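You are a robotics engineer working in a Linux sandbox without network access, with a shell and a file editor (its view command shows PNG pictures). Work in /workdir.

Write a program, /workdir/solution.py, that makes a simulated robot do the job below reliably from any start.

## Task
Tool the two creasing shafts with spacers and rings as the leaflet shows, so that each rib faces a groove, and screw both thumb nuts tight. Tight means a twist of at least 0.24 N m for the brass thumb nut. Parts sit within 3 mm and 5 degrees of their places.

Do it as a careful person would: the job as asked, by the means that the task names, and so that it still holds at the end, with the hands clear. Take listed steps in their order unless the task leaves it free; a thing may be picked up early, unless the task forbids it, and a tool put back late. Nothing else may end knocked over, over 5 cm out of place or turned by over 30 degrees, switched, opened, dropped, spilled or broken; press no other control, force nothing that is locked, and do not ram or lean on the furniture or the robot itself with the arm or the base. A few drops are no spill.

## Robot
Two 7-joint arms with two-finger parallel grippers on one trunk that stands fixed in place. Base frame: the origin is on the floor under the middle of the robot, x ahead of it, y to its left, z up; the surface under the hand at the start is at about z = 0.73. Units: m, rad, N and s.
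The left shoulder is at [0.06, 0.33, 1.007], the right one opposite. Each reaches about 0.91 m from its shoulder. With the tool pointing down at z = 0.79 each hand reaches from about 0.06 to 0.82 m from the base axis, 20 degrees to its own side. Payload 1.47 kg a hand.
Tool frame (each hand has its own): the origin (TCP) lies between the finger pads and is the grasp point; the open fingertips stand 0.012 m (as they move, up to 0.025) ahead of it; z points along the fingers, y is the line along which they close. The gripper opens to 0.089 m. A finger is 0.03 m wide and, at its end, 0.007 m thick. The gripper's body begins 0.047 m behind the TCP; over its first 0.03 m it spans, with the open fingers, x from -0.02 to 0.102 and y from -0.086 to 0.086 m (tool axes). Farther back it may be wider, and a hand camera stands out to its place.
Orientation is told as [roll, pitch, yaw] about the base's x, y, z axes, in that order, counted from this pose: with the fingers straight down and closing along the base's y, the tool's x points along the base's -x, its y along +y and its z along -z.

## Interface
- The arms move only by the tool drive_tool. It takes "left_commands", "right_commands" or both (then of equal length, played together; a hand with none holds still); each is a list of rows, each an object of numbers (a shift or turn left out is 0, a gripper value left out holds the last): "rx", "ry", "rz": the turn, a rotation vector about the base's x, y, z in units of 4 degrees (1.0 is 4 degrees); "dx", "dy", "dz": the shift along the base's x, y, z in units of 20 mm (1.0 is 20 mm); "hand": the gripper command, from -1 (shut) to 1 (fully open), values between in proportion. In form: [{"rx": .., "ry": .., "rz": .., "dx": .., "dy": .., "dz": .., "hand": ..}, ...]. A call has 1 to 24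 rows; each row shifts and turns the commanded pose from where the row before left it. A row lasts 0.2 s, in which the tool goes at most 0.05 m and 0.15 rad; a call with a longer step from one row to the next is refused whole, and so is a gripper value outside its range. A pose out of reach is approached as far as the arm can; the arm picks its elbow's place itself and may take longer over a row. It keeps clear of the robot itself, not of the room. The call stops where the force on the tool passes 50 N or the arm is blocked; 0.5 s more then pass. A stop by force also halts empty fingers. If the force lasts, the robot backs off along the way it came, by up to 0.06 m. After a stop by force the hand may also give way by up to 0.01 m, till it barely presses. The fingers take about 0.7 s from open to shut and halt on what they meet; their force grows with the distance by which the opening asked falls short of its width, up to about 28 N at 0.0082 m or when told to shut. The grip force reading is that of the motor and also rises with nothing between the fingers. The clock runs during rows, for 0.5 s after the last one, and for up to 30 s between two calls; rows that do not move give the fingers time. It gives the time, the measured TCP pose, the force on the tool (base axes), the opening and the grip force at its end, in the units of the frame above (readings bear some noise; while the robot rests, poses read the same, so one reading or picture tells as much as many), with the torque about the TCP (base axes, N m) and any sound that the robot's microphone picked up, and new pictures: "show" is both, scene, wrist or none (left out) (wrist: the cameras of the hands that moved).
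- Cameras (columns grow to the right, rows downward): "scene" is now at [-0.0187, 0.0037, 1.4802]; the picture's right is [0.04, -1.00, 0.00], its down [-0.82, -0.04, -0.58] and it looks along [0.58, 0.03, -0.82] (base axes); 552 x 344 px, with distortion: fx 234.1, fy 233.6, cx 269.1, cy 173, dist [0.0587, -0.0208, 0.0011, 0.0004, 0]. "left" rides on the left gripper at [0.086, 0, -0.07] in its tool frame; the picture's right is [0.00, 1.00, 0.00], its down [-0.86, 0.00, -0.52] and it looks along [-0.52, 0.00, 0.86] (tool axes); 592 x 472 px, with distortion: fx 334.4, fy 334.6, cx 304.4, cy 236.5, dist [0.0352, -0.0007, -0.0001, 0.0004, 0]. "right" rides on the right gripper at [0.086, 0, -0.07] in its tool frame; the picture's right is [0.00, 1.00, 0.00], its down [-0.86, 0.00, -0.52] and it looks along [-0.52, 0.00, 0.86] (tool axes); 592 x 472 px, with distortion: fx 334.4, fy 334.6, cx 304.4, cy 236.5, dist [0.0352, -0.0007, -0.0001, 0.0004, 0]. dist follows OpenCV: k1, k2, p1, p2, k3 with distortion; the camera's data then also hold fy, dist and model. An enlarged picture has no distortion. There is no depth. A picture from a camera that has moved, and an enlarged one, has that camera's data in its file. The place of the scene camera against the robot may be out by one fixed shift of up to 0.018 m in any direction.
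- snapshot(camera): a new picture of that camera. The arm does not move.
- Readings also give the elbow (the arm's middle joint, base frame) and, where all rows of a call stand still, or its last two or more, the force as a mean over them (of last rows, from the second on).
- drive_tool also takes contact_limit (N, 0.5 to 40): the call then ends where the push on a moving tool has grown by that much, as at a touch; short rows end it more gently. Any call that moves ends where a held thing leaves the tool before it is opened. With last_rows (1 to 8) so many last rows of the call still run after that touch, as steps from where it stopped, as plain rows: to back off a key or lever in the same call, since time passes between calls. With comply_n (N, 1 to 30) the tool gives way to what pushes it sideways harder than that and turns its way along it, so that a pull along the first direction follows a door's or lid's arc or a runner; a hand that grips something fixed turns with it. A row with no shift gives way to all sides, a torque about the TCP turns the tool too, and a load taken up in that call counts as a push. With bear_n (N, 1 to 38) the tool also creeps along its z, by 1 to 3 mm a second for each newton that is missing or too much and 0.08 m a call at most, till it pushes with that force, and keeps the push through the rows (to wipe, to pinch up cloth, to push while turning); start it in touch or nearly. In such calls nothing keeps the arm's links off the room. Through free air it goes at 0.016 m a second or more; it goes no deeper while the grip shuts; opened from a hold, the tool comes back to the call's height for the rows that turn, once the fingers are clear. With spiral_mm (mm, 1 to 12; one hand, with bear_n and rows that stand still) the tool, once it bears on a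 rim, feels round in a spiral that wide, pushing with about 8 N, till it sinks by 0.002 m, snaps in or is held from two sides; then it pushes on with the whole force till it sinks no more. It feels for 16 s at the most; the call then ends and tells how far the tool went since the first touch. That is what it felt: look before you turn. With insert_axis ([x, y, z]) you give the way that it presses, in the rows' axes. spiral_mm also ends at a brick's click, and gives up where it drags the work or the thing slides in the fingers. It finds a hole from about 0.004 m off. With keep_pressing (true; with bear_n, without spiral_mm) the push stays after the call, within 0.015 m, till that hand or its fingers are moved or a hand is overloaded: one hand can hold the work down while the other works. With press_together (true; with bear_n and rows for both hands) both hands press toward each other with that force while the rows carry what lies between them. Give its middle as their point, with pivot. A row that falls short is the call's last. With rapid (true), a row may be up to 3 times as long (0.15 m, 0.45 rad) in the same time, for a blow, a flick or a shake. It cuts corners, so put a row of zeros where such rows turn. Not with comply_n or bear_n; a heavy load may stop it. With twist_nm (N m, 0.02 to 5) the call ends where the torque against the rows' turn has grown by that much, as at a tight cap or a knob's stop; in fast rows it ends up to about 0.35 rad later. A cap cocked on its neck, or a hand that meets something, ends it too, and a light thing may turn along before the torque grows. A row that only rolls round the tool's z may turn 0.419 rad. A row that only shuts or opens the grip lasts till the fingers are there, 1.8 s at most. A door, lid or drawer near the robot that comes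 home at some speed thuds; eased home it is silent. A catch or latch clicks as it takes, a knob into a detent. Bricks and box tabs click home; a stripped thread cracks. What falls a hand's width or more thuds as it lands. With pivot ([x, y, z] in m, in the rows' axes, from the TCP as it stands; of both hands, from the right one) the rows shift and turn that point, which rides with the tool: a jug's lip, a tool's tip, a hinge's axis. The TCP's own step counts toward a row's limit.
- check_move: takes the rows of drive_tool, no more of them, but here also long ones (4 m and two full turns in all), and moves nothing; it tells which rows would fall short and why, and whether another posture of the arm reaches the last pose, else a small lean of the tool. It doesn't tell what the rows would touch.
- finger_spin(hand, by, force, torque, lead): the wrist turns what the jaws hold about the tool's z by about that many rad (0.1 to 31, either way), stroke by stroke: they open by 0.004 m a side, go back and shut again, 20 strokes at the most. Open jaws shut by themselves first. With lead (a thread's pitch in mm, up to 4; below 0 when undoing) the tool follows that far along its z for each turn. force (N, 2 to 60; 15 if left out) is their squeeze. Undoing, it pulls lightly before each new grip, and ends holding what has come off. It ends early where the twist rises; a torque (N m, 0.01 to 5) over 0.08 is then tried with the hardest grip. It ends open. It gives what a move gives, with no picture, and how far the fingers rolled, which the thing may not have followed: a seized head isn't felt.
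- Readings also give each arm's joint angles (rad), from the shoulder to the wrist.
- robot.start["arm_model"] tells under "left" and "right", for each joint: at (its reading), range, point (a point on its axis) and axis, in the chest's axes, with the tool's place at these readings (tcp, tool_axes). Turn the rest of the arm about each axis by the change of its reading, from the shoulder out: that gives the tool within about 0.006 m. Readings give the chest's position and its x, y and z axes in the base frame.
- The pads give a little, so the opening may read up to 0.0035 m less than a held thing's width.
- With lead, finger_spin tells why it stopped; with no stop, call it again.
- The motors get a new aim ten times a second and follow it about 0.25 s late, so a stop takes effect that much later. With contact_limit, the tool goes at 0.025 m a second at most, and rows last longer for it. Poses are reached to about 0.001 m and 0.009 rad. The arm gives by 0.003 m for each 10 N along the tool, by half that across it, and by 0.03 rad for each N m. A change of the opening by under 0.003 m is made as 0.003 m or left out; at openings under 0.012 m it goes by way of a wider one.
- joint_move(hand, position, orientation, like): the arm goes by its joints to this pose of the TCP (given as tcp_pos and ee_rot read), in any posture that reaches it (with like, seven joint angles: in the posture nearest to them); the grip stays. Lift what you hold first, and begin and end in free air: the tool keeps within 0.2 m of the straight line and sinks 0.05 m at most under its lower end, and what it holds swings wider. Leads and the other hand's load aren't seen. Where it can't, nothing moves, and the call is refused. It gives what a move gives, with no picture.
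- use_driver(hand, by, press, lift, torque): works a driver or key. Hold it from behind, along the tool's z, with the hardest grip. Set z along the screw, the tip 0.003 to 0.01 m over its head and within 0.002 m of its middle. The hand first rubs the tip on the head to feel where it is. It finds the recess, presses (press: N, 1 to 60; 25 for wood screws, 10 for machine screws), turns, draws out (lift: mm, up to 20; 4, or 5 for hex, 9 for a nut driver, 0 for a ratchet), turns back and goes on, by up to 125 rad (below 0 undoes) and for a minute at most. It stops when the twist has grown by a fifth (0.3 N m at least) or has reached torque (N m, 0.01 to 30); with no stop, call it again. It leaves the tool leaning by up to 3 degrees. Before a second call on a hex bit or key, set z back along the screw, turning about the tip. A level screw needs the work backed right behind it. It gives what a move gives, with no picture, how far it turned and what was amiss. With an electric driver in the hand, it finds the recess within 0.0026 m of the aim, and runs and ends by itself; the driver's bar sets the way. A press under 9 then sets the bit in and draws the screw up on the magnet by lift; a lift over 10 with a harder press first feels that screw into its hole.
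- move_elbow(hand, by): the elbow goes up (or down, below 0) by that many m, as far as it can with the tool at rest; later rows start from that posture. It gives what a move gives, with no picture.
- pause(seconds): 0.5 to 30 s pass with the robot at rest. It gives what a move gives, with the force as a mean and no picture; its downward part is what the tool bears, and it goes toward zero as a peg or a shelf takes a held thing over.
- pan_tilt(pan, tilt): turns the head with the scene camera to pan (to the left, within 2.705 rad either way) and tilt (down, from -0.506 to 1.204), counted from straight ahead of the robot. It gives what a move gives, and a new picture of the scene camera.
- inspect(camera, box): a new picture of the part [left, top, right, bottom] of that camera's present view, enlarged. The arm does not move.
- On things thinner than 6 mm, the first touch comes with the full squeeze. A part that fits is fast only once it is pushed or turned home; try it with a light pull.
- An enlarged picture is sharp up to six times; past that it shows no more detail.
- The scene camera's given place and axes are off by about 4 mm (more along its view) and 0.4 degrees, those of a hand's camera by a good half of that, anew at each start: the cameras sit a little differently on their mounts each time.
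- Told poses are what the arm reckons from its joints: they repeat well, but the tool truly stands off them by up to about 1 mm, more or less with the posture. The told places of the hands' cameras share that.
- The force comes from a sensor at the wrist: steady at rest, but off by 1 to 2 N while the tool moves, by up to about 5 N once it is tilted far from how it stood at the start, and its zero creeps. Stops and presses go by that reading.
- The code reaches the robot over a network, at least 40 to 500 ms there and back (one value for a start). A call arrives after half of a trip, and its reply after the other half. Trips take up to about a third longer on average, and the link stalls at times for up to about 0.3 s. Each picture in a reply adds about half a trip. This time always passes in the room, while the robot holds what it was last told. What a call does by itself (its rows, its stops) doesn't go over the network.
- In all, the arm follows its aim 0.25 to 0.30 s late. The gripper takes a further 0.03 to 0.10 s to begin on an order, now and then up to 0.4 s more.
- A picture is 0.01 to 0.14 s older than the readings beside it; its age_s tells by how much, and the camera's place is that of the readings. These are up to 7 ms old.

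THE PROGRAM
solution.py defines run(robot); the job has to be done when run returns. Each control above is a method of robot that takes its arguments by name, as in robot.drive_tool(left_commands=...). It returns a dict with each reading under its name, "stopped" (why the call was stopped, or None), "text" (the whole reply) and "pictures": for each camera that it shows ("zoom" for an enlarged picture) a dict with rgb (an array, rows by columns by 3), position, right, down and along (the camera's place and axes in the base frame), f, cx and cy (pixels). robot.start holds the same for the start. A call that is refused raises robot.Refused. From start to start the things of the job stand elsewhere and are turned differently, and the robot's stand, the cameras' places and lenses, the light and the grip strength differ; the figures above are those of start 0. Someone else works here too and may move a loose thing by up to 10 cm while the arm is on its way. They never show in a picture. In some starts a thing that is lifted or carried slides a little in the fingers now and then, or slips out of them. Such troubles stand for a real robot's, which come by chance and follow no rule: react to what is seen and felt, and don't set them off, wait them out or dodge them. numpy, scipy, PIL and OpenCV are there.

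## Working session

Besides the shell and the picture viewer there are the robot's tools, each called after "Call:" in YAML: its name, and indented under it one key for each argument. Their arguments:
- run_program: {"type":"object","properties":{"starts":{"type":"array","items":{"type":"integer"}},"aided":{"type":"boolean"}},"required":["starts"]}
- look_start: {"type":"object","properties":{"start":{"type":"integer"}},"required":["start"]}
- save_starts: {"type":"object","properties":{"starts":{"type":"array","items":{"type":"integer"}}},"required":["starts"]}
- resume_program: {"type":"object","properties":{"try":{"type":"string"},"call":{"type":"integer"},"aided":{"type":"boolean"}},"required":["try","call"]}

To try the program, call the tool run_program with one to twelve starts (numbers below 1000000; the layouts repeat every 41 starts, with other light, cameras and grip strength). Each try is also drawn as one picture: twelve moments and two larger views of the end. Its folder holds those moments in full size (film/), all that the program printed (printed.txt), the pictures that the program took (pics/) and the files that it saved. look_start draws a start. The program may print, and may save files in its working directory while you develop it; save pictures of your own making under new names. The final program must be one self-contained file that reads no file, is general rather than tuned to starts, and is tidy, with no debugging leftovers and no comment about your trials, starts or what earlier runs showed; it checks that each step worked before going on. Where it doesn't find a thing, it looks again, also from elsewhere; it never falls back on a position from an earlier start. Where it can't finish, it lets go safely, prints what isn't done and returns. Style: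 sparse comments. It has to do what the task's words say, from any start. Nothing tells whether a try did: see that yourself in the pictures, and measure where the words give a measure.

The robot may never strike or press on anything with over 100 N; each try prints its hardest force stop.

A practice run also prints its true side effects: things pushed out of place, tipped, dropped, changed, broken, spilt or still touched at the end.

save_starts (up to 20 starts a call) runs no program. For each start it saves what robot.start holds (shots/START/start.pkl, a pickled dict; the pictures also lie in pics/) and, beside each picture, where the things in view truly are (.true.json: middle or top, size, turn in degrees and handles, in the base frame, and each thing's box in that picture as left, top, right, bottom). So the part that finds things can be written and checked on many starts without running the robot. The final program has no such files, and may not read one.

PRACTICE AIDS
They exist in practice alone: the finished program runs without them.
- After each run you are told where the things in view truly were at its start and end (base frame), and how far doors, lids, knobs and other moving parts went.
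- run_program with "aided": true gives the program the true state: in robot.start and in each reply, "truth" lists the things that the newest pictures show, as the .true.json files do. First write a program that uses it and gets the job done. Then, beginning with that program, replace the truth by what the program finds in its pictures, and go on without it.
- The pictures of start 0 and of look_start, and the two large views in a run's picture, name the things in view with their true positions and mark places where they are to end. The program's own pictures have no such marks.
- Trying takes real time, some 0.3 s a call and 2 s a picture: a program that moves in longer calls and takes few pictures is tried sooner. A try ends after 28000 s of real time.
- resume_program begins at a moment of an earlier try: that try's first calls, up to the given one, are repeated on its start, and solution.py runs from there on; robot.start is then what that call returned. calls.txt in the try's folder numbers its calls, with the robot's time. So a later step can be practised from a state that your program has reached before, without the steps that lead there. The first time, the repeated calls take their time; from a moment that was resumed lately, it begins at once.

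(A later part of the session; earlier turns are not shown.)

```bash
cd /workdir; cat src/30_parts.py src/35_bench.py
```

```text
class Kind:
    def __init__(self, name, radius, bore, height, width, hue=None, faint=0.3):
        self.name, self.radius, self.bore, self.height, self.width = name, radius, bore, height, width
        self.hue, self.faint = hue, faint
        self.keyed = hue is None
        self.opening = width + 0.016


# A part's frame lies in the middle of its top face; a ring's mark and flat face its -y.
RED = Kind("red spacer", 0.01685, 0.01045, 0.012, 0.035, np.radians(-13), 0.45)
GREEN = Kind("green spacer", 0.01685, 0.01045, 0.030, 0.035, np.radians(-147))
BLUE = Kind("blue spacer", 0.01685, 0.01045, 0.020, 0.035, np.radians(147))
NUT = Kind("thumb nut", 0.0173, 0.0053, 0.016, 0.036, np.radians(-70))
RIB = Kind("rib ring", 0.0226, 0.01035, 0.014, 0.048)
GROOVE = Kind("groove ring", 0.0226, 0.01035, 0.014, 0.048)
KINDS = (RED, GREEN, BLUE, NUT, RIB, GROOVE)


class Part:
    def __init__(self, kind, pose, marked=False, support=1.0, colour=1.0):
        self.kind, self.pose, self.marked = kind, pose, marked
        self.support, self.merit = support, support * colour

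    @property
    def foot(self):
        return self.pose([0, 0, -self.kind.height])

    def distance(self, point):
        return float(np.linalg.norm(self.pose.p[:2] - point[:2]))


def likeness(kind, rgb, cast):
    """How well colours suit a kind's top face; cast is the chroma of the mat in that camera."""
    c = chroma(rgb) - cast
    if kind.keyed:
        return ramp(np.linalg.norm(c - [0.09, 0.085], axis=-1), 0.13, 0.07)
    off = np.abs(wrap(np.arctan2(c[..., 1], c[..., 0]) - kind.hue))
    return ramp(np.linalg.norm(c, axis=-1), kind.faint - 0.05, kind.faint + 0.15) * ramp(off, 0.62, 0.4)


def mat_likeness(rgb, cast):
    return ramp(np.linalg.norm(chroma(rgb) - cast, axis=-1), 0.13, 0.07)


def part_shape(kind, marked=False, on_shaft=False):
    def shape(eye):
        near, r, low = heading(eye), kind.radius, -kind.height
        pieces = [arc(r, 0, near + np.pi, 1.15, 22)]
        if kind.keyed:
            pieces.append(arc(0.023, -0.0006, near, np.pi - 1.2, 34))
            pieces.append(arc(0.0253, -0.007, near, 1.5, 26) if kind is RIB else arc(0.023, low + 0.0006, near, 1.3, 22))
            pieces.append(arc(kind.bore, 0, np.pi / 2, 2.3, 26) if marked else arc(kind.bore, 0, count=30))
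            if marked:
                pieces.append(segment((-0.005, -0.008, 0), (0.005, -0.008, 0), 8))
                pieces += [segment((x, -0.0097, 0), (x, -0.0212, 0), 14) for x in (-0.0016, 0.0016)]
                pieces += [segment((-0.0016, y, 0), (0.0016, y, 0), 2, 0.3) for y in (-0.0097, -0.0212)]
        elif kind is NUT:
            pieces += [arc(0.0178, -0.0008, near, np.pi - 1.2, 30), arc(0.0178, -0.0108, near, 1.3, 20),
                       arc(kind.bore, 0, count=24)]
        else:
            pieces += [arc(r, 0, near, np.pi - 1.2, 34), arc(r, low + 0.0004, near, 1.35, 24),
                       arc(kind.bore, 0, count=30), flanks(r, low, 0, eye, int(kind.height / 0.003))]
        outline = np.vstack(pieces)
        if on_shaft:
            behind = outline[:, :2] @ toward(near)[:2] < 0
            outline = outline[~(behind & (np.abs(outline[:, :2] @ toward(near + np.pi / 2)[:2]) < 0.0115))]
        return outline
    return shape


def face_points(kind, middle=0.0, half=np.pi):
    inner, outer = kind.bore + 0.002, kind.radius - 0.0022
    return np.vstack([arc(r, 0, middle, half, 24)[:, :3] for r in np.linspace(inner, outer, 3)])


def colour_merit(view, cast, kind, pose, half=np.pi):
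    near = heading(pose.inverse()(view.camera.p))
    face = view.colours(pose(face_points(kind, near, half)))
    merit = float(likeness(kind, face, cast).mean())
    if kind.keyed:
        rib = view.colours(pose(arc(0.0243, -0.0052, near, 1.1, 20)[:, :3]))
        yellow = float(likeness(NUT, rib, cast).mean())
        if kind is RIB:
            return min(0.3 + merit, 1.0, 1.4 * yellow)
        around = view.colours(pose(arc(0.031, -0.002, near + np.pi, 2.0, 24)[:, :3]))
        dark = max(ramp(np.median(face) / (np.percentile(around, 70) + 1), 1.05, 0.8), ramp(np.median(face), 70, 45))
        merit = min(0.3 + merit, 1.0) * (1 - yellow) * float(dark)
    return merit


def find_mark(view, kind, pose):
    """The pose turned so that the ring's mark faces -y, or None."""
    angles = np.radians(np.arange(0, 360, 2.0))
    spokes = np.array([toward(a) for a in angles])[:, None] * np.linspace(0.012, 0.0195, 6)[:, None]
    rgb = view.colours(pose(spokes))
    signal = np.median(chroma(rgb)[..., 0] if kind is RIB else np.log(rgb.mean(2) + 20), axis=1)
    bump = np.minimum(signal - np.roll(signal, 9), signal - np.roll(signal, -9))
    bump = (np.roll(bump, 1) + bump + np.roll(bump, -1)) / 3
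    if bump.max() < 0.12:
        return None
    near = np.maximum(bump - 0.5 * bump.max(), 0) * (np.cos(angles - angles[bump.argmax()]) > 0.95)
    return pose.nudged([0, 0, 0, 0, 0, np.angle(np.sum(near * np.exp(1j * angles))) + np.pi / 2])


def refine(view, cast, kind, pose, spread, on_shaft=False):
    pose, support = fit([view], part_shape(kind, False, on_shaft), pose, spread, (0.0016, 0.001, 0.0006))
    marked = find_mark(view, kind, pose) if kind.keyed else None
    if marked:
        pose, support = fit([view], part_shape(kind, True, on_shaft), marked, np.r_[spread[:5], 0.05], (0.0008, 0.0005))
    colour = colour_merit(view, cast, kind, pose, 1.4 if on_shaft else np.pi)
    return Part(kind, pose, marked is not None, support, colour)


def measure_lying(view, cast, kind, point):
    """A part near a point of the table, lying flat or propped on the mat's edge."""
    pose, shape = upright(point), part_shape(kind)
    shifts = span(0.005, 0.001)
    flat = best_pose(view, shape, pose, lattice(shifts, shifts, [0], [0], [0], [0]), 0.0006)
    part = refine(view, cast, kind, flat, [0.002, 0.002, 0.001, 0.01, 0.01, 0])
    if part.support < 0.8:
        leans = span(0.27, 0.09)
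        propped = best_pose(view, shape, pose, lattice(shifts, shifts, [-0.001], leans, leans, [0]), 0.0006)
        other = refine(view, cast, kind, propped, [0.002, 0.002, 0.001, 0.08, 0.08, 0])
        if other.support > part.support + 0.08:
            return other
    return part


def measure_held(view, cast, kind, pose):
    """A part near a pose whose y lies along the grip: it may have slid and swung between the pads."""
    shape = part_shape(kind)
    near = best_pose(view, shape, pose, lattice(span(0.003, 0.0005), span(0.001, 0.0005), [0], [0], [0], [0]), 0.0004)
    part = refine(view, cast, kind, near, [0.001, 0.001, 0.0004, 0.003, 0.005, 0])
    if part.support < 0.75:
        steps = lattice(span(0.014, 0.001), [0], span(0.009, 0.001), [0], span(0.42, 0.06), [0])
        other = refine(view, cast, kind, best_pose(view, shape, pose, steps, 0.0006), [0.002, 0.001, 0.002, 0.005, 0.06, 0])
        if other.support > part.support + 0.08:
            return other
    return part


def measure_seated(view, cast, kind, pose):
    """A part on a shaft, near the height of a pose."""
    steps = lattice(span(0.001, 0.0005), span(0.001, 0.0005), span(0.006, 0.001), [0], [0], [0])
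    near = best_pose(view, part_shape(kind, on_shaft=True), pose, steps, 0.0005)
    return refine(view, cast, kind, near, [0.0005, 0.0005, 0.002, 0, 0, 0], on_shaft=True)


def find_parts(view, cast, middle, half, hidden):
    """Parts that lie on the level of the middle, within half of it and not at hidden places."""
    parts = []
    for kind in KINDS:
        plan = Plan(view, middle, np.add(half, 0.04), middle[2] + kind.height, 0.0015)
        dx, dy = plan.offsets(0.036)
        r = np.hypot(dx, dy)
        like = likeness(kind, plan.rgb, cast) * plan.seen
        score = plan.mean_over(like, (r > kind.bore + 0.001) & (r < kind.radius - 0.001))
        score -= (0.3 if kind.keyed else 0.7) * plan.mean_over(like, np.abs(r - kind.radius - 0.008) < 0.003)
        field = edge_field(plan.rgb, 0.8)
        rims = (np.abs(r - kind.radius) < 0.001) | (np.abs(r - kind.bore) < 0.001)
        double = 2 * np.arctan2(dx, dy)
        for channel, wave in enumerate((np.cos(double), np.sin(double))):
            score += 0.6 * plan.mean_over(field[..., channel], rims * wave)
        points = [point for _, point in plan.peaks(score, 0.75 if kind.keyed else 0.55, 0.02)
                  if np.all(np.abs(point[:2] - middle[:2]) <= half)
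                  and view.inside(view.project(point + arc(kind.radius, 0, count=8)[:, :3])).all()
                  and not hidden(point - [0, 0, kind.height])
                  and colour_merit(view, cast, kind, upright(point)) > 0.25]
        parts += [measure_lying(view, cast, kind, point) for point in points[:8]]
    return distinct([part for part in parts if part.merit > 0.45])


def distinct(parts):
    kept = []
    for part in sorted(parts, key=lambda p: -p.merit):
        if all(other.distance(part.pose.p) > 0.027 for other in kept):
            kept.append(part)
    return kept


def mat_cast(view, middle, half):
    plan = Plan(view, middle, half, middle[2], 0.006)
    values = chroma(plan.rgb[plan.seen])
    cast = np.median(values, axis=0)
    for radius in (0.15, 0.08, 0.05):
        close = np.linalg.norm(values - cast, axis=1) < radius
        cast = np.median(values[close], axis=0) if close.any() else cast
    return cast
# The leaflet's frame lies in the middle of its lower edge; it leans back along its x.
SHEET = np.array([(0, 0.21, 0.002), (0, -0.21, 0.002), (0.15, -0.21, 0.263), (0.15, 0.21, 0.263)])


def sheet_points(across, up):
    """Points of the leaflet's face, given as shares of its width from the left and of its height."""
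    return SHEET[0] + np.multiply.outer(across, SHEET[1] - SHEET[0]) + np.multiply.outer(up, SHEET[3] - SHEET[0])


def sheet_shape(eye):
    return np.vstack([segment(a, b, 30, 0.03) for a, b in zip(SHEET, np.roll(SHEET, -1, 0))])


def find_leaflet(view, level):
    """The place where a sheet of the leaflet's size is brighter than its surroundings and its dark panel."""
    bright = np.log(view.soft.min(axis=2) + 10)
    white = np.percentile(bright[:view.size[1] // 2], 98)
    t = np.linspace(0.08, 0.92, 6)

    def rim(inset):
        sides = [(t, 0 * t + inset), (t, 0 * t + 1 - inset), (0 * t + inset * 0.7, t), (0 * t + 1 - inset * 0.7, t)]
        return np.vstack([sheet_points(*side) for side in sides])

    panel = 0.62 + 0.3 * t
    points = np.vstack([rim(0.022), sheet_points(0.75 + 0.2 * t, 0.33 + 0 * t), sheet_points(0.33 + 0.13 * t, 0.2 + 0 * t),
                        rim(-0.04), sheet_points(panel, 0.09 + 0 * t), sheet_points(panel, 0.18 + 0 * t)])
    feet = lattice(0.75 + span(0.36, 0.008), span(0.45, 0.008), [level])
    best = (0.0, None)
    for yaw in span(0.3, 0.06):
        pixels = view.project(feet[:, None] + upright([0, 0, 0], yaw)(points))
        inner, outer = np.split(view.sample(pixels, bright), 2, axis=1)
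        score = np.clip(inner - outer, -0.3, 0.3) + 0.3 * np.minimum(inner - white + 0.3, 0)
        score = score.mean(axis=1) * view.inside(pixels).mean(axis=1)
        if score.max() > best[0]:
            best = (score.max(), upright(feet[score.argmax()], yaw))
    if best[0] < 0.13:
        return None
    return fit([view], sheet_shape, best[1], [0.01, 0.01, 0, 0, 0, 0.05], (0.012, 0.006))[0]


def spot_stand(view, leaflet, level):
    """Rough pose of the stand's blue plate, either way round."""
    middle = np.array([0.55, 0.0, level])
    plan = Plan(view, middle, (0.4, 0.55), level + PLATE[2], 0.004)
    blue = likeness(BLUE, plan.rgb, mat_cast(view, leaflet([-0.15, 0, 0]), (0.13, 0.3))) * plan.seen
    blue *= leaflet.inverse()(lattice(plan.x, plan.y, [level]))[:, 0].reshape(blue.shape) < 0.01
    dx, dy = plan.offsets(0.16)
    best = (0.4, None)
    for yaw in np.radians(np.arange(0, 180, 5)):
        outside = np.maximum(np.abs(dx * np.cos(yaw) + dy * np.sin(yaw)) - PLATE[0],
                             np.abs(dy * np.cos(yaw) - dx * np.sin(yaw)) - PLATE[1])
        score = plan.mean_over(blue, outside < 0) - plan.mean_over(blue, (outside > 0.002) & (outside < 0.02))
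        for value, point in plan.peaks(score, best[0], 0.1)[:1]:
            best = (value, upright(point, yaw))
    return best[1]


def measure_stand(view, rough, stacks=None):
    """The stand near a rough pose, turned the way its yellow label says; gives the pose and its support."""
    shape, options = stand_shape(stacks), []
    cast = mat_cast(view, rough.p - [0, 0, PLATE[2]], (0.16, 0.2))
    label = lattice(SHAFT_X["rib"] + span(0.015, 0.005), -0.036 + span(0.003, 0.003), [0])
    steps = lattice(span(0.018, 0.002), span(0.018, 0.002), [0], [0], [0], span(0.075, 0.025))
    for half_turn in (0, np.pi):
        pose = best_pose(view, shape, rough.nudged([0, 0, 0, 0, 0, half_turn]), steps, 0.001)
        pose, support = fit([view], shape, pose, [0.004, 0.004, 0.012, 0, 0, 0.03], (0.005, 0.003, 0.002, 0.0012))
        yellow = float(likeness(NUT, view.colours(pose(label)), cast).mean())
        options.append((support + yellow, pose, support * (yellow > 0.2)))
    return max(options, key=lambda option: option[0])[1:]


def square(middle, half, height=0.0):
    """Corners of an upright box that stands on the middle."""
    half = np.broadcast_to(half, 2)
    return middle + lattice([-half[0], half[0]], [-half[1], half[1]], [0, height])


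class Bench:
    """What is known of the table: the mat, the leaflet, the stand and the loose parts."""

    def __init__(self):
        self.level = 0.735
        self.leaflet = self.stand = self.mat = self.open_mat = None
        self.stacks = dict.fromkeys(SHAFT_X, 0.0)
        self.parts = []

    def shaft(self, name, height):
        return self.stand([SHAFT_X[name], 0, height])

    def loose(self, kind):
        return [part for part in self.parts if part.kind is kind]

    def note(self, found):
        self.parts = found + [old for old in self.parts if all(old.distance(new.pose.p) > 0.027 for new in found)]

    def forget(self, part):
        self.parts = [other for other in self.parts if other is not part]

    def map_mat(self, view):
        """Finds the mat and the patches of it that look bare; gives its chroma."""
        near = self.leaflet([-0.17, 0, 0])
        cast = mat_cast(view, near, (0.14, 0.3))
        plan = Plan(view, near, (0.35, 0.65), self.level, 0.005)
        like = (mat_likeness(plan.rgb, cast) > 0.4) & plan.seen
        labels = cv2.connectedComponents(like.astype(np.uint8), connectivity=4)[1]
        points = lattice(plan.x, plan.y, [self.level]).reshape(like.shape + (3,))
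        close = like & (np.linalg.norm(points - self.stand.p, axis=2) < 0.2)
        mat = labels == np.bincount(labels[close], minlength=2).argmax()
        bare = plan.mean_over(mat, np.hypot(*plan.offsets(0.035)) < 0.035) > 0.97
        self.mat, self.open_mat = points[mat], points[::3, ::3][bare[::3, ::3]]
        return cast

    def parts_in(self, view, cast, middle, half):
        bodies = [self.leaflet(SHEET), self.stand(square(np.zeros(3), PLATE[:2], -PLATE[2]))]
        bodies += [square(self.shaft(name, 0), 0.018, height) for name, height in self.stacks.items() if height]
        hulls = [cv2.convexHull(view.project(corners).astype(np.float32)) for corners in bodies]
        edge = self.mat[:, 0].min() - 0.05

        def hidden(point):
            pixel = tuple(map(float, view.project(point)))
            return point[0] < edge or any(cv2.pointPolygonTest(hull, pixel, False) >= 0 for hull in hulls)

        return find_parts(view, cast, np.r_[middle[:2], self.level], half, hidden)

    def obstacles(self, near, but=None):
        """Balls [x, y, z, radius] that stand for all that a hand could meet near a point, but one part or shaft."""
        x, y = PLATE[:2]
        groups = [(self.stand([p for a in (-1, 1) for p in lattice(span(x, 0.006), [a * y], [0])]), 0.0),
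                  (self.stand([p for a in (-1, 1) for p in lattice([a * x], span(y, 0.005), [0])]), 0.0),
                  (self.leaflet(sheet_points(*lattice(np.linspace(0, 1, 22), np.linspace(0, 1, 16)).T)), 0.011)]
        for name, stack in self.stacks.items():
            if name != but:
                groups += [([self.shaft(name, z)], 0.026 if z < stack else 0.012) for z in np.arange(0, TIP, 0.008)]
        for part in self.parts:
            if part is not but and part.distance(near) < 0.17:
                groups += [(part.pose(arc(part.kind.width / 2 + 0.0005, z, count=24)[:, :3]), 0.0) for z in (0, -0.008)]
        balls = np.vstack([np.c_[points, np.full(len(points), radius)] for points, radius in groups])
        apart = np.linalg.norm(balls[:, :2] - near[:2], axis=1)
        return balls[apart < np.where(balls[:, 2] > self.level + 0.06, 0.45, 0.2)]

    def free_spots(self, but=None):
        """Bare places of the mat, well apart, those that both arms reach best first."""
        points = self.open_mat
        points = points[self.leaflet.inverse()(points)[:, 0] < -0.07]
        points = points[np.max(np.abs(self.stand.inverse()(points)[:, :2]) - PLATE[:2], axis=1) > 0.05]
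        for part in self.parts:
            if part is not but:
                points = points[np.linalg.norm(points[:, :2] - part.pose.p[:2], axis=1) > 0.065]
        spots = []
        for point in points[np.argsort(np.hypot(points[:, 0] - 0.35, 1.5 * points[:, 1]))]:
            if all(np.linalg.norm(point[:2] - other[:2]) > 0.05 for other in spots):
                spots.append(np.r_[point[:2], self.level])
        return spots
```

```bash
cd /workdir; cat src/40_hand.py src/45_plan.py src/50_arm.py src/55_debug.py
```

```text
SIDES = {"left": 1, "right": -1}
SHOULDERS = {hand: np.array([0.06, 0.33 * side, 1.007]) for hand, side in SIDES.items()}
RESTS = {hand: np.array([0.28, 0.56 * side, 1.08]) for hand, side in SIDES.items()}
OTHER = {"left": "right", "right": "left"}
UPPER_ARM, FOREARM, FLANGE, CRANK = 0.29767, 0.35116, 0.2468, 0.076
FINGERS_DOWN = np.diag([-1.0, 1.0, -1.0])
UP = np.array([0.0, 0.0, 1.0])
WIDEST = 0.089


def fingertip(width):
    """How far the fingertips stand ahead of the TCP."""
    return np.sqrt(0.055 ** 2 - (width / 2 - 0.009035) ** 2) - 0.03


def tool_axes(azimuth, tilt):
    """Axes of a tool that points down, its camera's side heading to azimuth and raised by tilt."""
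    c, s, ct, st = np.broadcast_arrays(np.cos(azimuth), np.sin(azimuth), np.cos(tilt), np.sin(tilt))
    rows = [(c * ct, s, c * st), (s * ct, -c, s * st), (st, 0 * c, -ct)]
    return np.stack([np.stack(row, -1) for row in rows], -2)


def tilt_of(tool):
    return float(np.arcsin(tool.R[2, 0]))


def wrist(hand, tool):
    """Where the wrist joint lies, and the roll of the tool from the stance with its camera outermost."""
    hub = tool.p - FLANGE * tool.R[..., 2]
    local = np.einsum("...i,...ij->...j", hub - SHOULDERS[hand], tool.R)
    outward = np.einsum("...ij,...j->...i", tool.R[..., :2], unit(local[..., :2]))
    return hub - CRANK * outward, np.arctan2(local[..., 1], local[..., 0])


def stretch(hand, tool):
    return np.linalg.norm(wrist(hand, tool)[0] - SHOULDERS[hand], axis=-1)


def slack(hand, tool):
    """How well tool poses lie within an arm's range and away from the other arm; below zero they don't."""
    length = stretch(hand, tool)
    margins = [UPPER_ARM + FOREARM - length, length - 0.16, 0.1 * (2.85 - np.abs(wrist(hand, tool)[1]))]
    margins += [np.linalg.norm((tool.p - at[OTHER[hand]])[..., :2], axis=-1) - 0.27 for at in (SHOULDERS, RESTS)]
    return np.min(margins, axis=0)


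def posture(hand, tool):
    """Joint angles that come near a tool pose with the elbow upright."""
    point, roll = wrist(hand, tool)
    span_to = point - SHOULDERS[hand]
    cosine = (span_to @ span_to - UPPER_ARM ** 2 - FOREARM ** 2) / (2 * UPPER_ARM * FOREARM)
    bend = np.arccos(np.clip(cosine, -1, 1))
    lift = np.arctan2(np.hypot(*span_to[:2]), span_to[2]) - np.angle(UPPER_ARM + FOREARM * np.exp(1j * bend)) - 0.1773
    elbow = bend + 0.3998
    pitch = np.pi - lift - elbow - np.arcsin(tool.R[:, 2] @ toward(heading(span_to)))
    return np.array([-SIDES[hand] * heading(span_to), lift, 0, elbow, 0, pitch, SIDES[hand] * roll])


def hand_boxes(width):
    """The hand in its own frame as boxes, each from and to in x, |y| and z."""
    half = width / 2
    return np.array([(-0.0155, 0.0155, half, half + 0.009, 0.008, fingertip(width)),
                     (-0.0155, 0.0155, half, half + 0.015, -0.025, 0.008),
                     (-0.02, 0.02, 0.016, 0.06 + 0.34 * width, -0.08, -0.025),
                     (-0.042, 0.042, -1, 0.057, -0.15, -0.043),
                     (-0.062, 0.0, -1, 0.022, -0.125, -0.078),
                     (0.0, 0.117, -1, 0.03, -0.125, -0.058),
                     (-0.058, 0.058, -1, 0.058, -0.29, -0.15)])


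def clearance(hand, tool, width, balls):
    """Least gap between obstacles and the hand or forearm, for each of a row of tool poses."""
    local = np.einsum("kni,kij->knj", balls[:, :3] - tool.p[:, None], tool.R, optimize=True)
    local[..., 1] = np.abs(local[..., 1])
    gaps = [np.linalg.norm(np.maximum(np.maximum(box[::2] - local, local - box[1::2]), 0), axis=2)
            for box in hand_boxes(width)]
    point = wrist(hand, tool)[0]
    for back in np.arange(0, 0.25, 0.06):
        middle = point + back * unit(SHOULDERS[hand] - point)
        gaps.append(np.linalg.norm(balls[:, :3] - middle[:, None], axis=2) - 0.065)
    return (np.min(gaps, axis=0) - balls[:, 3]).min(axis=1, initial=1.0)


class Hold:
    """How a part sits in the fingers: upright at a tilt of the tool, with its foot at a point of the tool."""

    def __init__(self, kind, tilt, foot=None, spin=0.0):
        self.kind, self.tilt, self.spin = kind, tilt, spin
        if foot is None:
            aside = np.clip(-0.02 * tilt, -0.009, 0.009)
            rise = max(0.002, kind.height - 0.014) + (0.0155 - abs(aside)) * abs(np.sin(tilt))
            foot = np.array([aside, 0, fingertip(kind.width)]) - rise * tool_axes(0, tilt)[2]
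        self.foot = foot

    def tool(self, foot, azimuth):
        axes = tool_axes(azimuth, self.tilt)
        return Pose(foot - axes @ self.foot, axes)

    def part(self, tool):
        axes = tool.R @ tool_axes(0, self.tilt).T @ turn([0, 0, self.spin])
        return Pose(tool(self.foot) + self.kind.height * axes[:, 2], axes)

    def seen_as(self, tool, part):
        """This hold, corrected by a sight of the part."""
        axes = tool_axes(0, self.tilt) @ tool.R.T @ part.pose.R
        tilt = self.tilt + np.arctan2(axes[0, 2], axes[2, 2])
        spin = heading((tool_axes(0, tilt) @ tool.R.T @ part.pose.R)[:, 0]) if part.marked else self.spin
        return Hold(self.kind, tilt, tool.inverse()(part.foot), spin)

    def hover(self, tip, azimuth):
        """The tool pose above a shaft from which its tip is seen past the part."""
        aside = np.stack([np.cos(azimuth), np.sin(azimuth), 0 * azimuth], -1) * (0.018 + 0.045 * max(self.tilt, 0))
        return self.tool(tip + 0.04 * UP - aside, azimuth)

    def deepest(self, tip, seat):
        """The lowest place of the part's foot on a shaft: its seat, or where the tip nears the palm."""
        return np.r_[tip[:2], max(seat, tip[2] - (self.foot[2] + 0.04) / np.cos(self.tilt))]


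def raised(tool, z):
    p = np.array(tool.p)
    p[..., 2] = z
    return Pose(p, tool.R)
TILTS = (0.0, 0.06, 0.12, -0.12, 0.19, 0.27, -0.25, 0.38, -0.38, 0.5)
AZIMUTHS = np.radians(np.arange(0, 360, 10.0))
HANDS = tuple(SIDES)
CLEAR, CARRY = 0.115, 0.222


class Move:
    """A part, the hand and hold that take it, and where it goes: onto the shaft or first to a spot of the mat."""

    def __init__(self, cost, part, hand, hold, take, give, spot=None):
        self.cost, self.part, self.hand, self.hold = cost, part, hand, hold
        self.take, self.give, self.spot = take, give, spot


def stance_costs(hand, tools, width, balls):
    """Cost of each azimuth, given rows of tool poses that must be reached, the lowest row first."""
    room = np.min([slack(hand, tool) for tool in tools], axis=0)
    costs = np.full(len(room), np.inf)
    able = room > 0.004
    if able.any():
        gap = clearance(hand, Pose(tools[0].p[able], tools[0].R[able]), width, balls)
        tilt = tools[0].R[0, 2, 0]
        costs[able] = np.where(gap > 0.002, 2 * ramp(gap, 0.012, 0.002), np.inf) + ramp(room[able], 0.03, 0.004)
        costs += max(3 * tilt, -4 * tilt)
    return costs


def mat_costs(bench, part, foot):
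    """Costs by hand, tilt and azimuth of holding a part while it stands at a place of the table."""
    balls = bench.obstacles(foot, part)
    costs = np.empty((len(HANDS), len(TILTS), len(AZIMUTHS)))
    for h, t in np.ndindex(costs.shape[:2]):
        low = Hold(part.kind, TILTS[t]).tool(foot, AZIMUTHS)
        costs[h, t] = stance_costs(HANDS[h], [low, raised(low, bench.level + CLEAR)], part.kind.opening, balls)
    return costs


def shaft_costs(bench, hand, hold, shaft, azimuths):
    tip = bench.shaft(shaft, TIP)
    low = hold.tool(hold.deepest(tip, bench.shaft(shaft, bench.stacks[shaft])[2]), azimuths)
    balls = bench.obstacles(tip, shaft)
    costs = stance_costs(hand, [low, hold.tool(tip, azimuths), hold.hover(tip, azimuths)], hold.kind.opening, balls)
    if hold.kind is NUT:
        free = np.isfinite(stance_costs(hand, [low, hold.tool(tip, azimuths)], hold.kind.opening, balls))
        stroke = np.cumprod([np.roll(free, k) for k in range(1, len(free))], axis=0).sum(axis=0)
        costs += np.where(stroke < 9, np.inf, 0.12 * (len(free) - stroke)) + 8 * abs(hold.tilt)
    return costs


def best_by_turn(first, second, hand_costs):
    """For each turn of the part between two places, the least cost and its hand, tilt and first azimuth."""
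    sums = np.stack([first + np.roll(second, -k, axis=2) for k in range(len(AZIMUTHS))]) + hand_costs
    flat = sums.reshape(len(sums), -1)
    return flat.min(axis=1), np.column_stack(np.unravel_index(flat.argmin(axis=1), first.shape))


def plan_part(bench, part, shaft, hand_costs, detour):
    """The cheapest way for a part onto a shaft, either straight or by way of a spot of the mat."""
    keyed = part.kind.keyed and part.marked
    offset = bench.stand.yaw - part.pose.yaw if keyed else 0.0
    take = mat_costs(bench, part, part.foot)
    give = np.array([[shaft_costs(bench, hand, Hold(part.kind, tilt), shaft, AZIMUTHS + offset) + (tilt > 0.4) * 9
                      for tilt in TILTS] for hand in HANDS])
    turns = np.arange(len(AZIMUTHS))
    effort = 0.05 * np.abs(wrap(AZIMUTHS))
    legs = []
    if not detour:
        costs, ways = best_by_turn(take, give, hand_costs)
        legs.append((np.where(turns == 0, costs, np.inf) if keyed else costs + effort, ways, offset, None))
    for spot in bench.free_spots(part)[:14] if detour else ():
        there = mat_costs(bench, part, spot)
        costs, ways = best_by_turn(take, there, hand_costs)
        onward = best_by_turn(there, give, 0.0)[0]
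        legs.append((costs + effort + (onward[-turns] if keyed else onward.min()) + 2.5, ways, 0.0, spot))
    moves = []
    for costs, ways, offset, spot in legs:
        k = costs.argmin()
        h, t, a = ways[k]
        hold = Hold(part.kind, TILTS[t], spin=part.pose.yaw - AZIMUTHS[a])
        moves.append(Move(costs[k], part, HANDS[h], hold, AZIMUTHS[a], AZIMUTHS[a] + AZIMUTHS[k] + offset, spot))
    return moves


def plan_move(bench, parts, shaft, busy, tool):
    """The best move for any of the parts; the busy hand is favoured, and so is its present stance."""
    hand_costs = np.full((len(HANDS), 1, len(AZIMUTHS)), 0.8)
    if busy:
        hand_costs[HANDS.index(busy)] = 0.08 * np.abs(wrap(AZIMUTHS - tool.yaw))
    moves = []
    for detour in (False, True):
        moves += [move for part in parts for move in plan_part(bench, part, shaft, hand_costs, detour)]
        best = min(moves, key=lambda move: move.cost + 0.5 * move.part.distance(tool.p))
        if best.cost < 4.0:
            break
    return best if np.isfinite(best.cost) else None
class Unfinished(Exception):
    pass


class Lost(Exception):
    """The held part has left the fingers."""


def zoom(robot, camera, lens, pose, points, mount):
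    """An enlarged view of the points from a camera at a pose."""
    pixels = lens.project(points, pose)
    low = np.clip(pixels.min(axis=0), 0, lens.size - 41)
    high = np.clip(pixels.max(axis=0), low + 40, lens.size - 1)
    return View(robot.inspect(camera=camera, box=[int(v) for v in (*low, *high)])["pictures"]["zoom"], mount)


def between(start, end, shift, angle):
    """Poses along the straight way from start to end, at most shift and angle apart."""
    rotvec = Rotation.from_matrix(end.R @ start.R.T).as_rotvec()
    count = int(max(1, np.ceil(np.linalg.norm(end.p - start.p) / shift), np.ceil(np.linalg.norm(rotvec) / angle)))
    return [Pose(start.p + s * (end.p - start.p), turn(s * rotvec) @ start.R) for s in np.arange(1, count + 1) / count]


def angle_between(a, b):
    return Rotation.from_matrix(a.R @ b.R.T).magnitude()


class Arm:
    def __init__(self, robot, name):
        self.robot, self.name = robot, name
        self.hold = self.mount = self.cast = None
        self.read(robot.start)
        self.lens = View(robot.start["pictures"][name])
        self.eye = self.pose.inverse() * self.lens.told

    def read(self, reply):
        def get(key):
            return reply[f"{self.name}_{key}"]

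        self.pose = Pose(get("tcp_pos"), Rotation.from_euler("xyz", get("ee_rot")).as_matrix() @ FINGERS_DOWN)
        self.width, self.joints = get("gripper_width"), np.array(get("joint angles"))
        self.force, self.torque = np.array(get("wrist_force")), np.array(get("wrist_torque"))
        self.stopped = reply["stopped"]
        self.time = reply["time_s"]  # dbg
        if self.stopped or "reach" in reply["text"]:  # dbg
            log("  stop", self.name, self.pose.p.round(4), self.force, self.torque, self.width, [l[:110] for l in reply["text"].split("\n") if not l.startswith(("left_", "right_", "chest", "head", "time", "left j", "right j"))])  # dbg
        if self.hold and self.width < self.hold.kind.width - 0.012:
            self.hold = None
            raise Lost

    def drive(self, rows, **options):
        """Plays rows; says whether they ran through without a stop."""
        for first in range(0, len(rows), 24):
            self.read(self.robot.drive_tool(**{f"{self.name}_commands": rows[first:first + 24]}, **options))
            if self.stopped:
                return False
        return True

    def follow(self, poses, **options):
        rows = []
        for a, b in zip([self.pose] + poses, poses):
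            step = np.r_[(b.p - a.p) / 0.02, Rotation.from_matrix(b.R @ a.R.T).as_rotvec(degrees=True) / 4]
            rows.append(dict(zip(("dx", "dy", "dz", "rx", "ry", "rz"), map(float, step))))
        return self.drive(rows, **options)

    def move(self, pose, shift=0.03):
        return self.follow(between(self.pose, pose, shift, 0.14))

    def feel(self, pose, limit, shift=0.02):
        """Goes slowly to a pose and stops at a touch; says whether the way was free."""
        return self.follow(between(self.pose, pose, shift, 0.05), contact_limit=limit)

    def settle(self, pose):
        for _ in range(3):
            self.move(pose)
            if np.linalg.norm(self.pose.p - pose.p) < 0.0005 and angle_between(self.pose, pose) < 0.006:
                break

    def open(self, width):
        self.hold = None
        if abs(width - self.width) > 0.003:
            self.drive([{"hand": float(np.clip(2 * width / WIDEST - 1, -1, 1))}])

    def shut(self, kind):
        """Shuts the fingers; says whether they hold something as wide as the kind."""
        self.drive([{"hand": -1.0}])
        return -0.006 < self.width - kind.width < 0.004

    def within_reach(self, pose):
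        """The pose, drawn in or pushed out from the shoulder as far as the arm needs."""
        outward = toward(heading(pose.p - SHOULDERS[self.name]))
        for _ in range(3):
            length = stretch(self.name, pose)
            pose = Pose(pose.p + (np.clip(length, 0.2, UPPER_ARM + FOREARM - 0.003) - length) * outward, pose.R)
        return pose

    def rise(self, z):
        if self.pose.p[2] < z - 0.002:
            self.follow([self.within_reach(pose) if pose.p[2] > z - 0.1 else pose
                         for pose in between(self.pose, raised(self.pose, z), 0.03, 0.14)])

    def travel(self, goal):
        """Goes above everything to a pose, rolling the way round that the wrist allows."""
        goal, start = self.within_reach(goal), self.pose

        def roll(pose):
            return wrap(pose.yaw - heading(pose.p - SHOULDERS[self.name]))

        poses = []
        for s in np.linspace(0, 1, 301):
            p = start.p + s * (goal.p - start.p)
            azimuth = heading(p - SHOULDERS[self.name]) + (1 - s) * roll(start) + s * roll(goal)
            poses.append(self.within_reach(Pose(p, tool_axes(azimuth, (1 - s) * tilt_of(start) + s * tilt_of(goal)))))
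        way = [start]
        for pose, after in zip(poses, poses[1:]):
            if np.linalg.norm(after.p - way[-1].p) > 0.04 or angle_between(after, way[-1]) > 0.145:
                way.append(pose)
        self.follow(way[1:] + [goal])
        astray = np.linalg.norm(self.pose.p - goal.p) > 0.005 or angle_between(self.pose, goal) > 0.03
        if astray: log("  ASTRAY", self.name, self.time, self.joints.round(2), posture(self.name, goal).round(2), (self.pose.p - goal.p).round(3))  # dbg
        if astray or (not self.hold and np.abs(self.joints - posture(self.name, goal))[[2, 6]].max() > 0.5):
            self.repose(goal)

    def repose(self, pose):
        angles = Rotation.from_matrix(pose.R @ FINGERS_DOWN).as_euler("xyz")
        try:
            self.read(self.robot.joint_move(hand=self.name, position=pose.p.tolist(), orientation=angles.tolist(),
                                            like=posture(self.name, pose).tolist()))
        except self.robot.Refused as why:
            log("  refused", why)  # dbg
            self.move(pose)

    def rest(self):
        point = RESTS[self.name]
        return Pose(point, tool_axes(heading(point - SHOULDERS[self.name]) - 1.5 * SIDES[self.name], 0))

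    def picture(self):
        return self.robot.snapshot(camera=self.name)["pictures"][self.name]

    def look(self, points):
        return zoom(self.robot, self.name, self.lens, self.pose * self.eye, points, self.mount)
import pickle as _pk
_LOG = open("log.txt", "w") if __name__ != "lib" else None
def log(*words):
    print(*words, file=_LOG, flush=True)
def _plain(a):
    if isinstance(a, View): return ("view", a.told.p, a.c, a.camera.p, a.camera.R)
    if isinstance(a, Pose): return ("pose", a.p, a.R)
    if isinstance(a, Kind): return ("kind", a.name)
    return ("raw", a)
def _dumped(f, name):
    def g(*args):
        with open("dump.pkl", "ab") as o: _pk.dump((name, [_plain(a) for a in args if not callable(a) or isinstance(a, Pose)]), o)
        return f(*args)
    return g
if __name__ != "lib":
    for _n in ("measure_held", "measure_seated", "measure_tip", "measure_lying", "find_parts"):
        globals()[_n] = _dumped(globals()[_n], _n)
```

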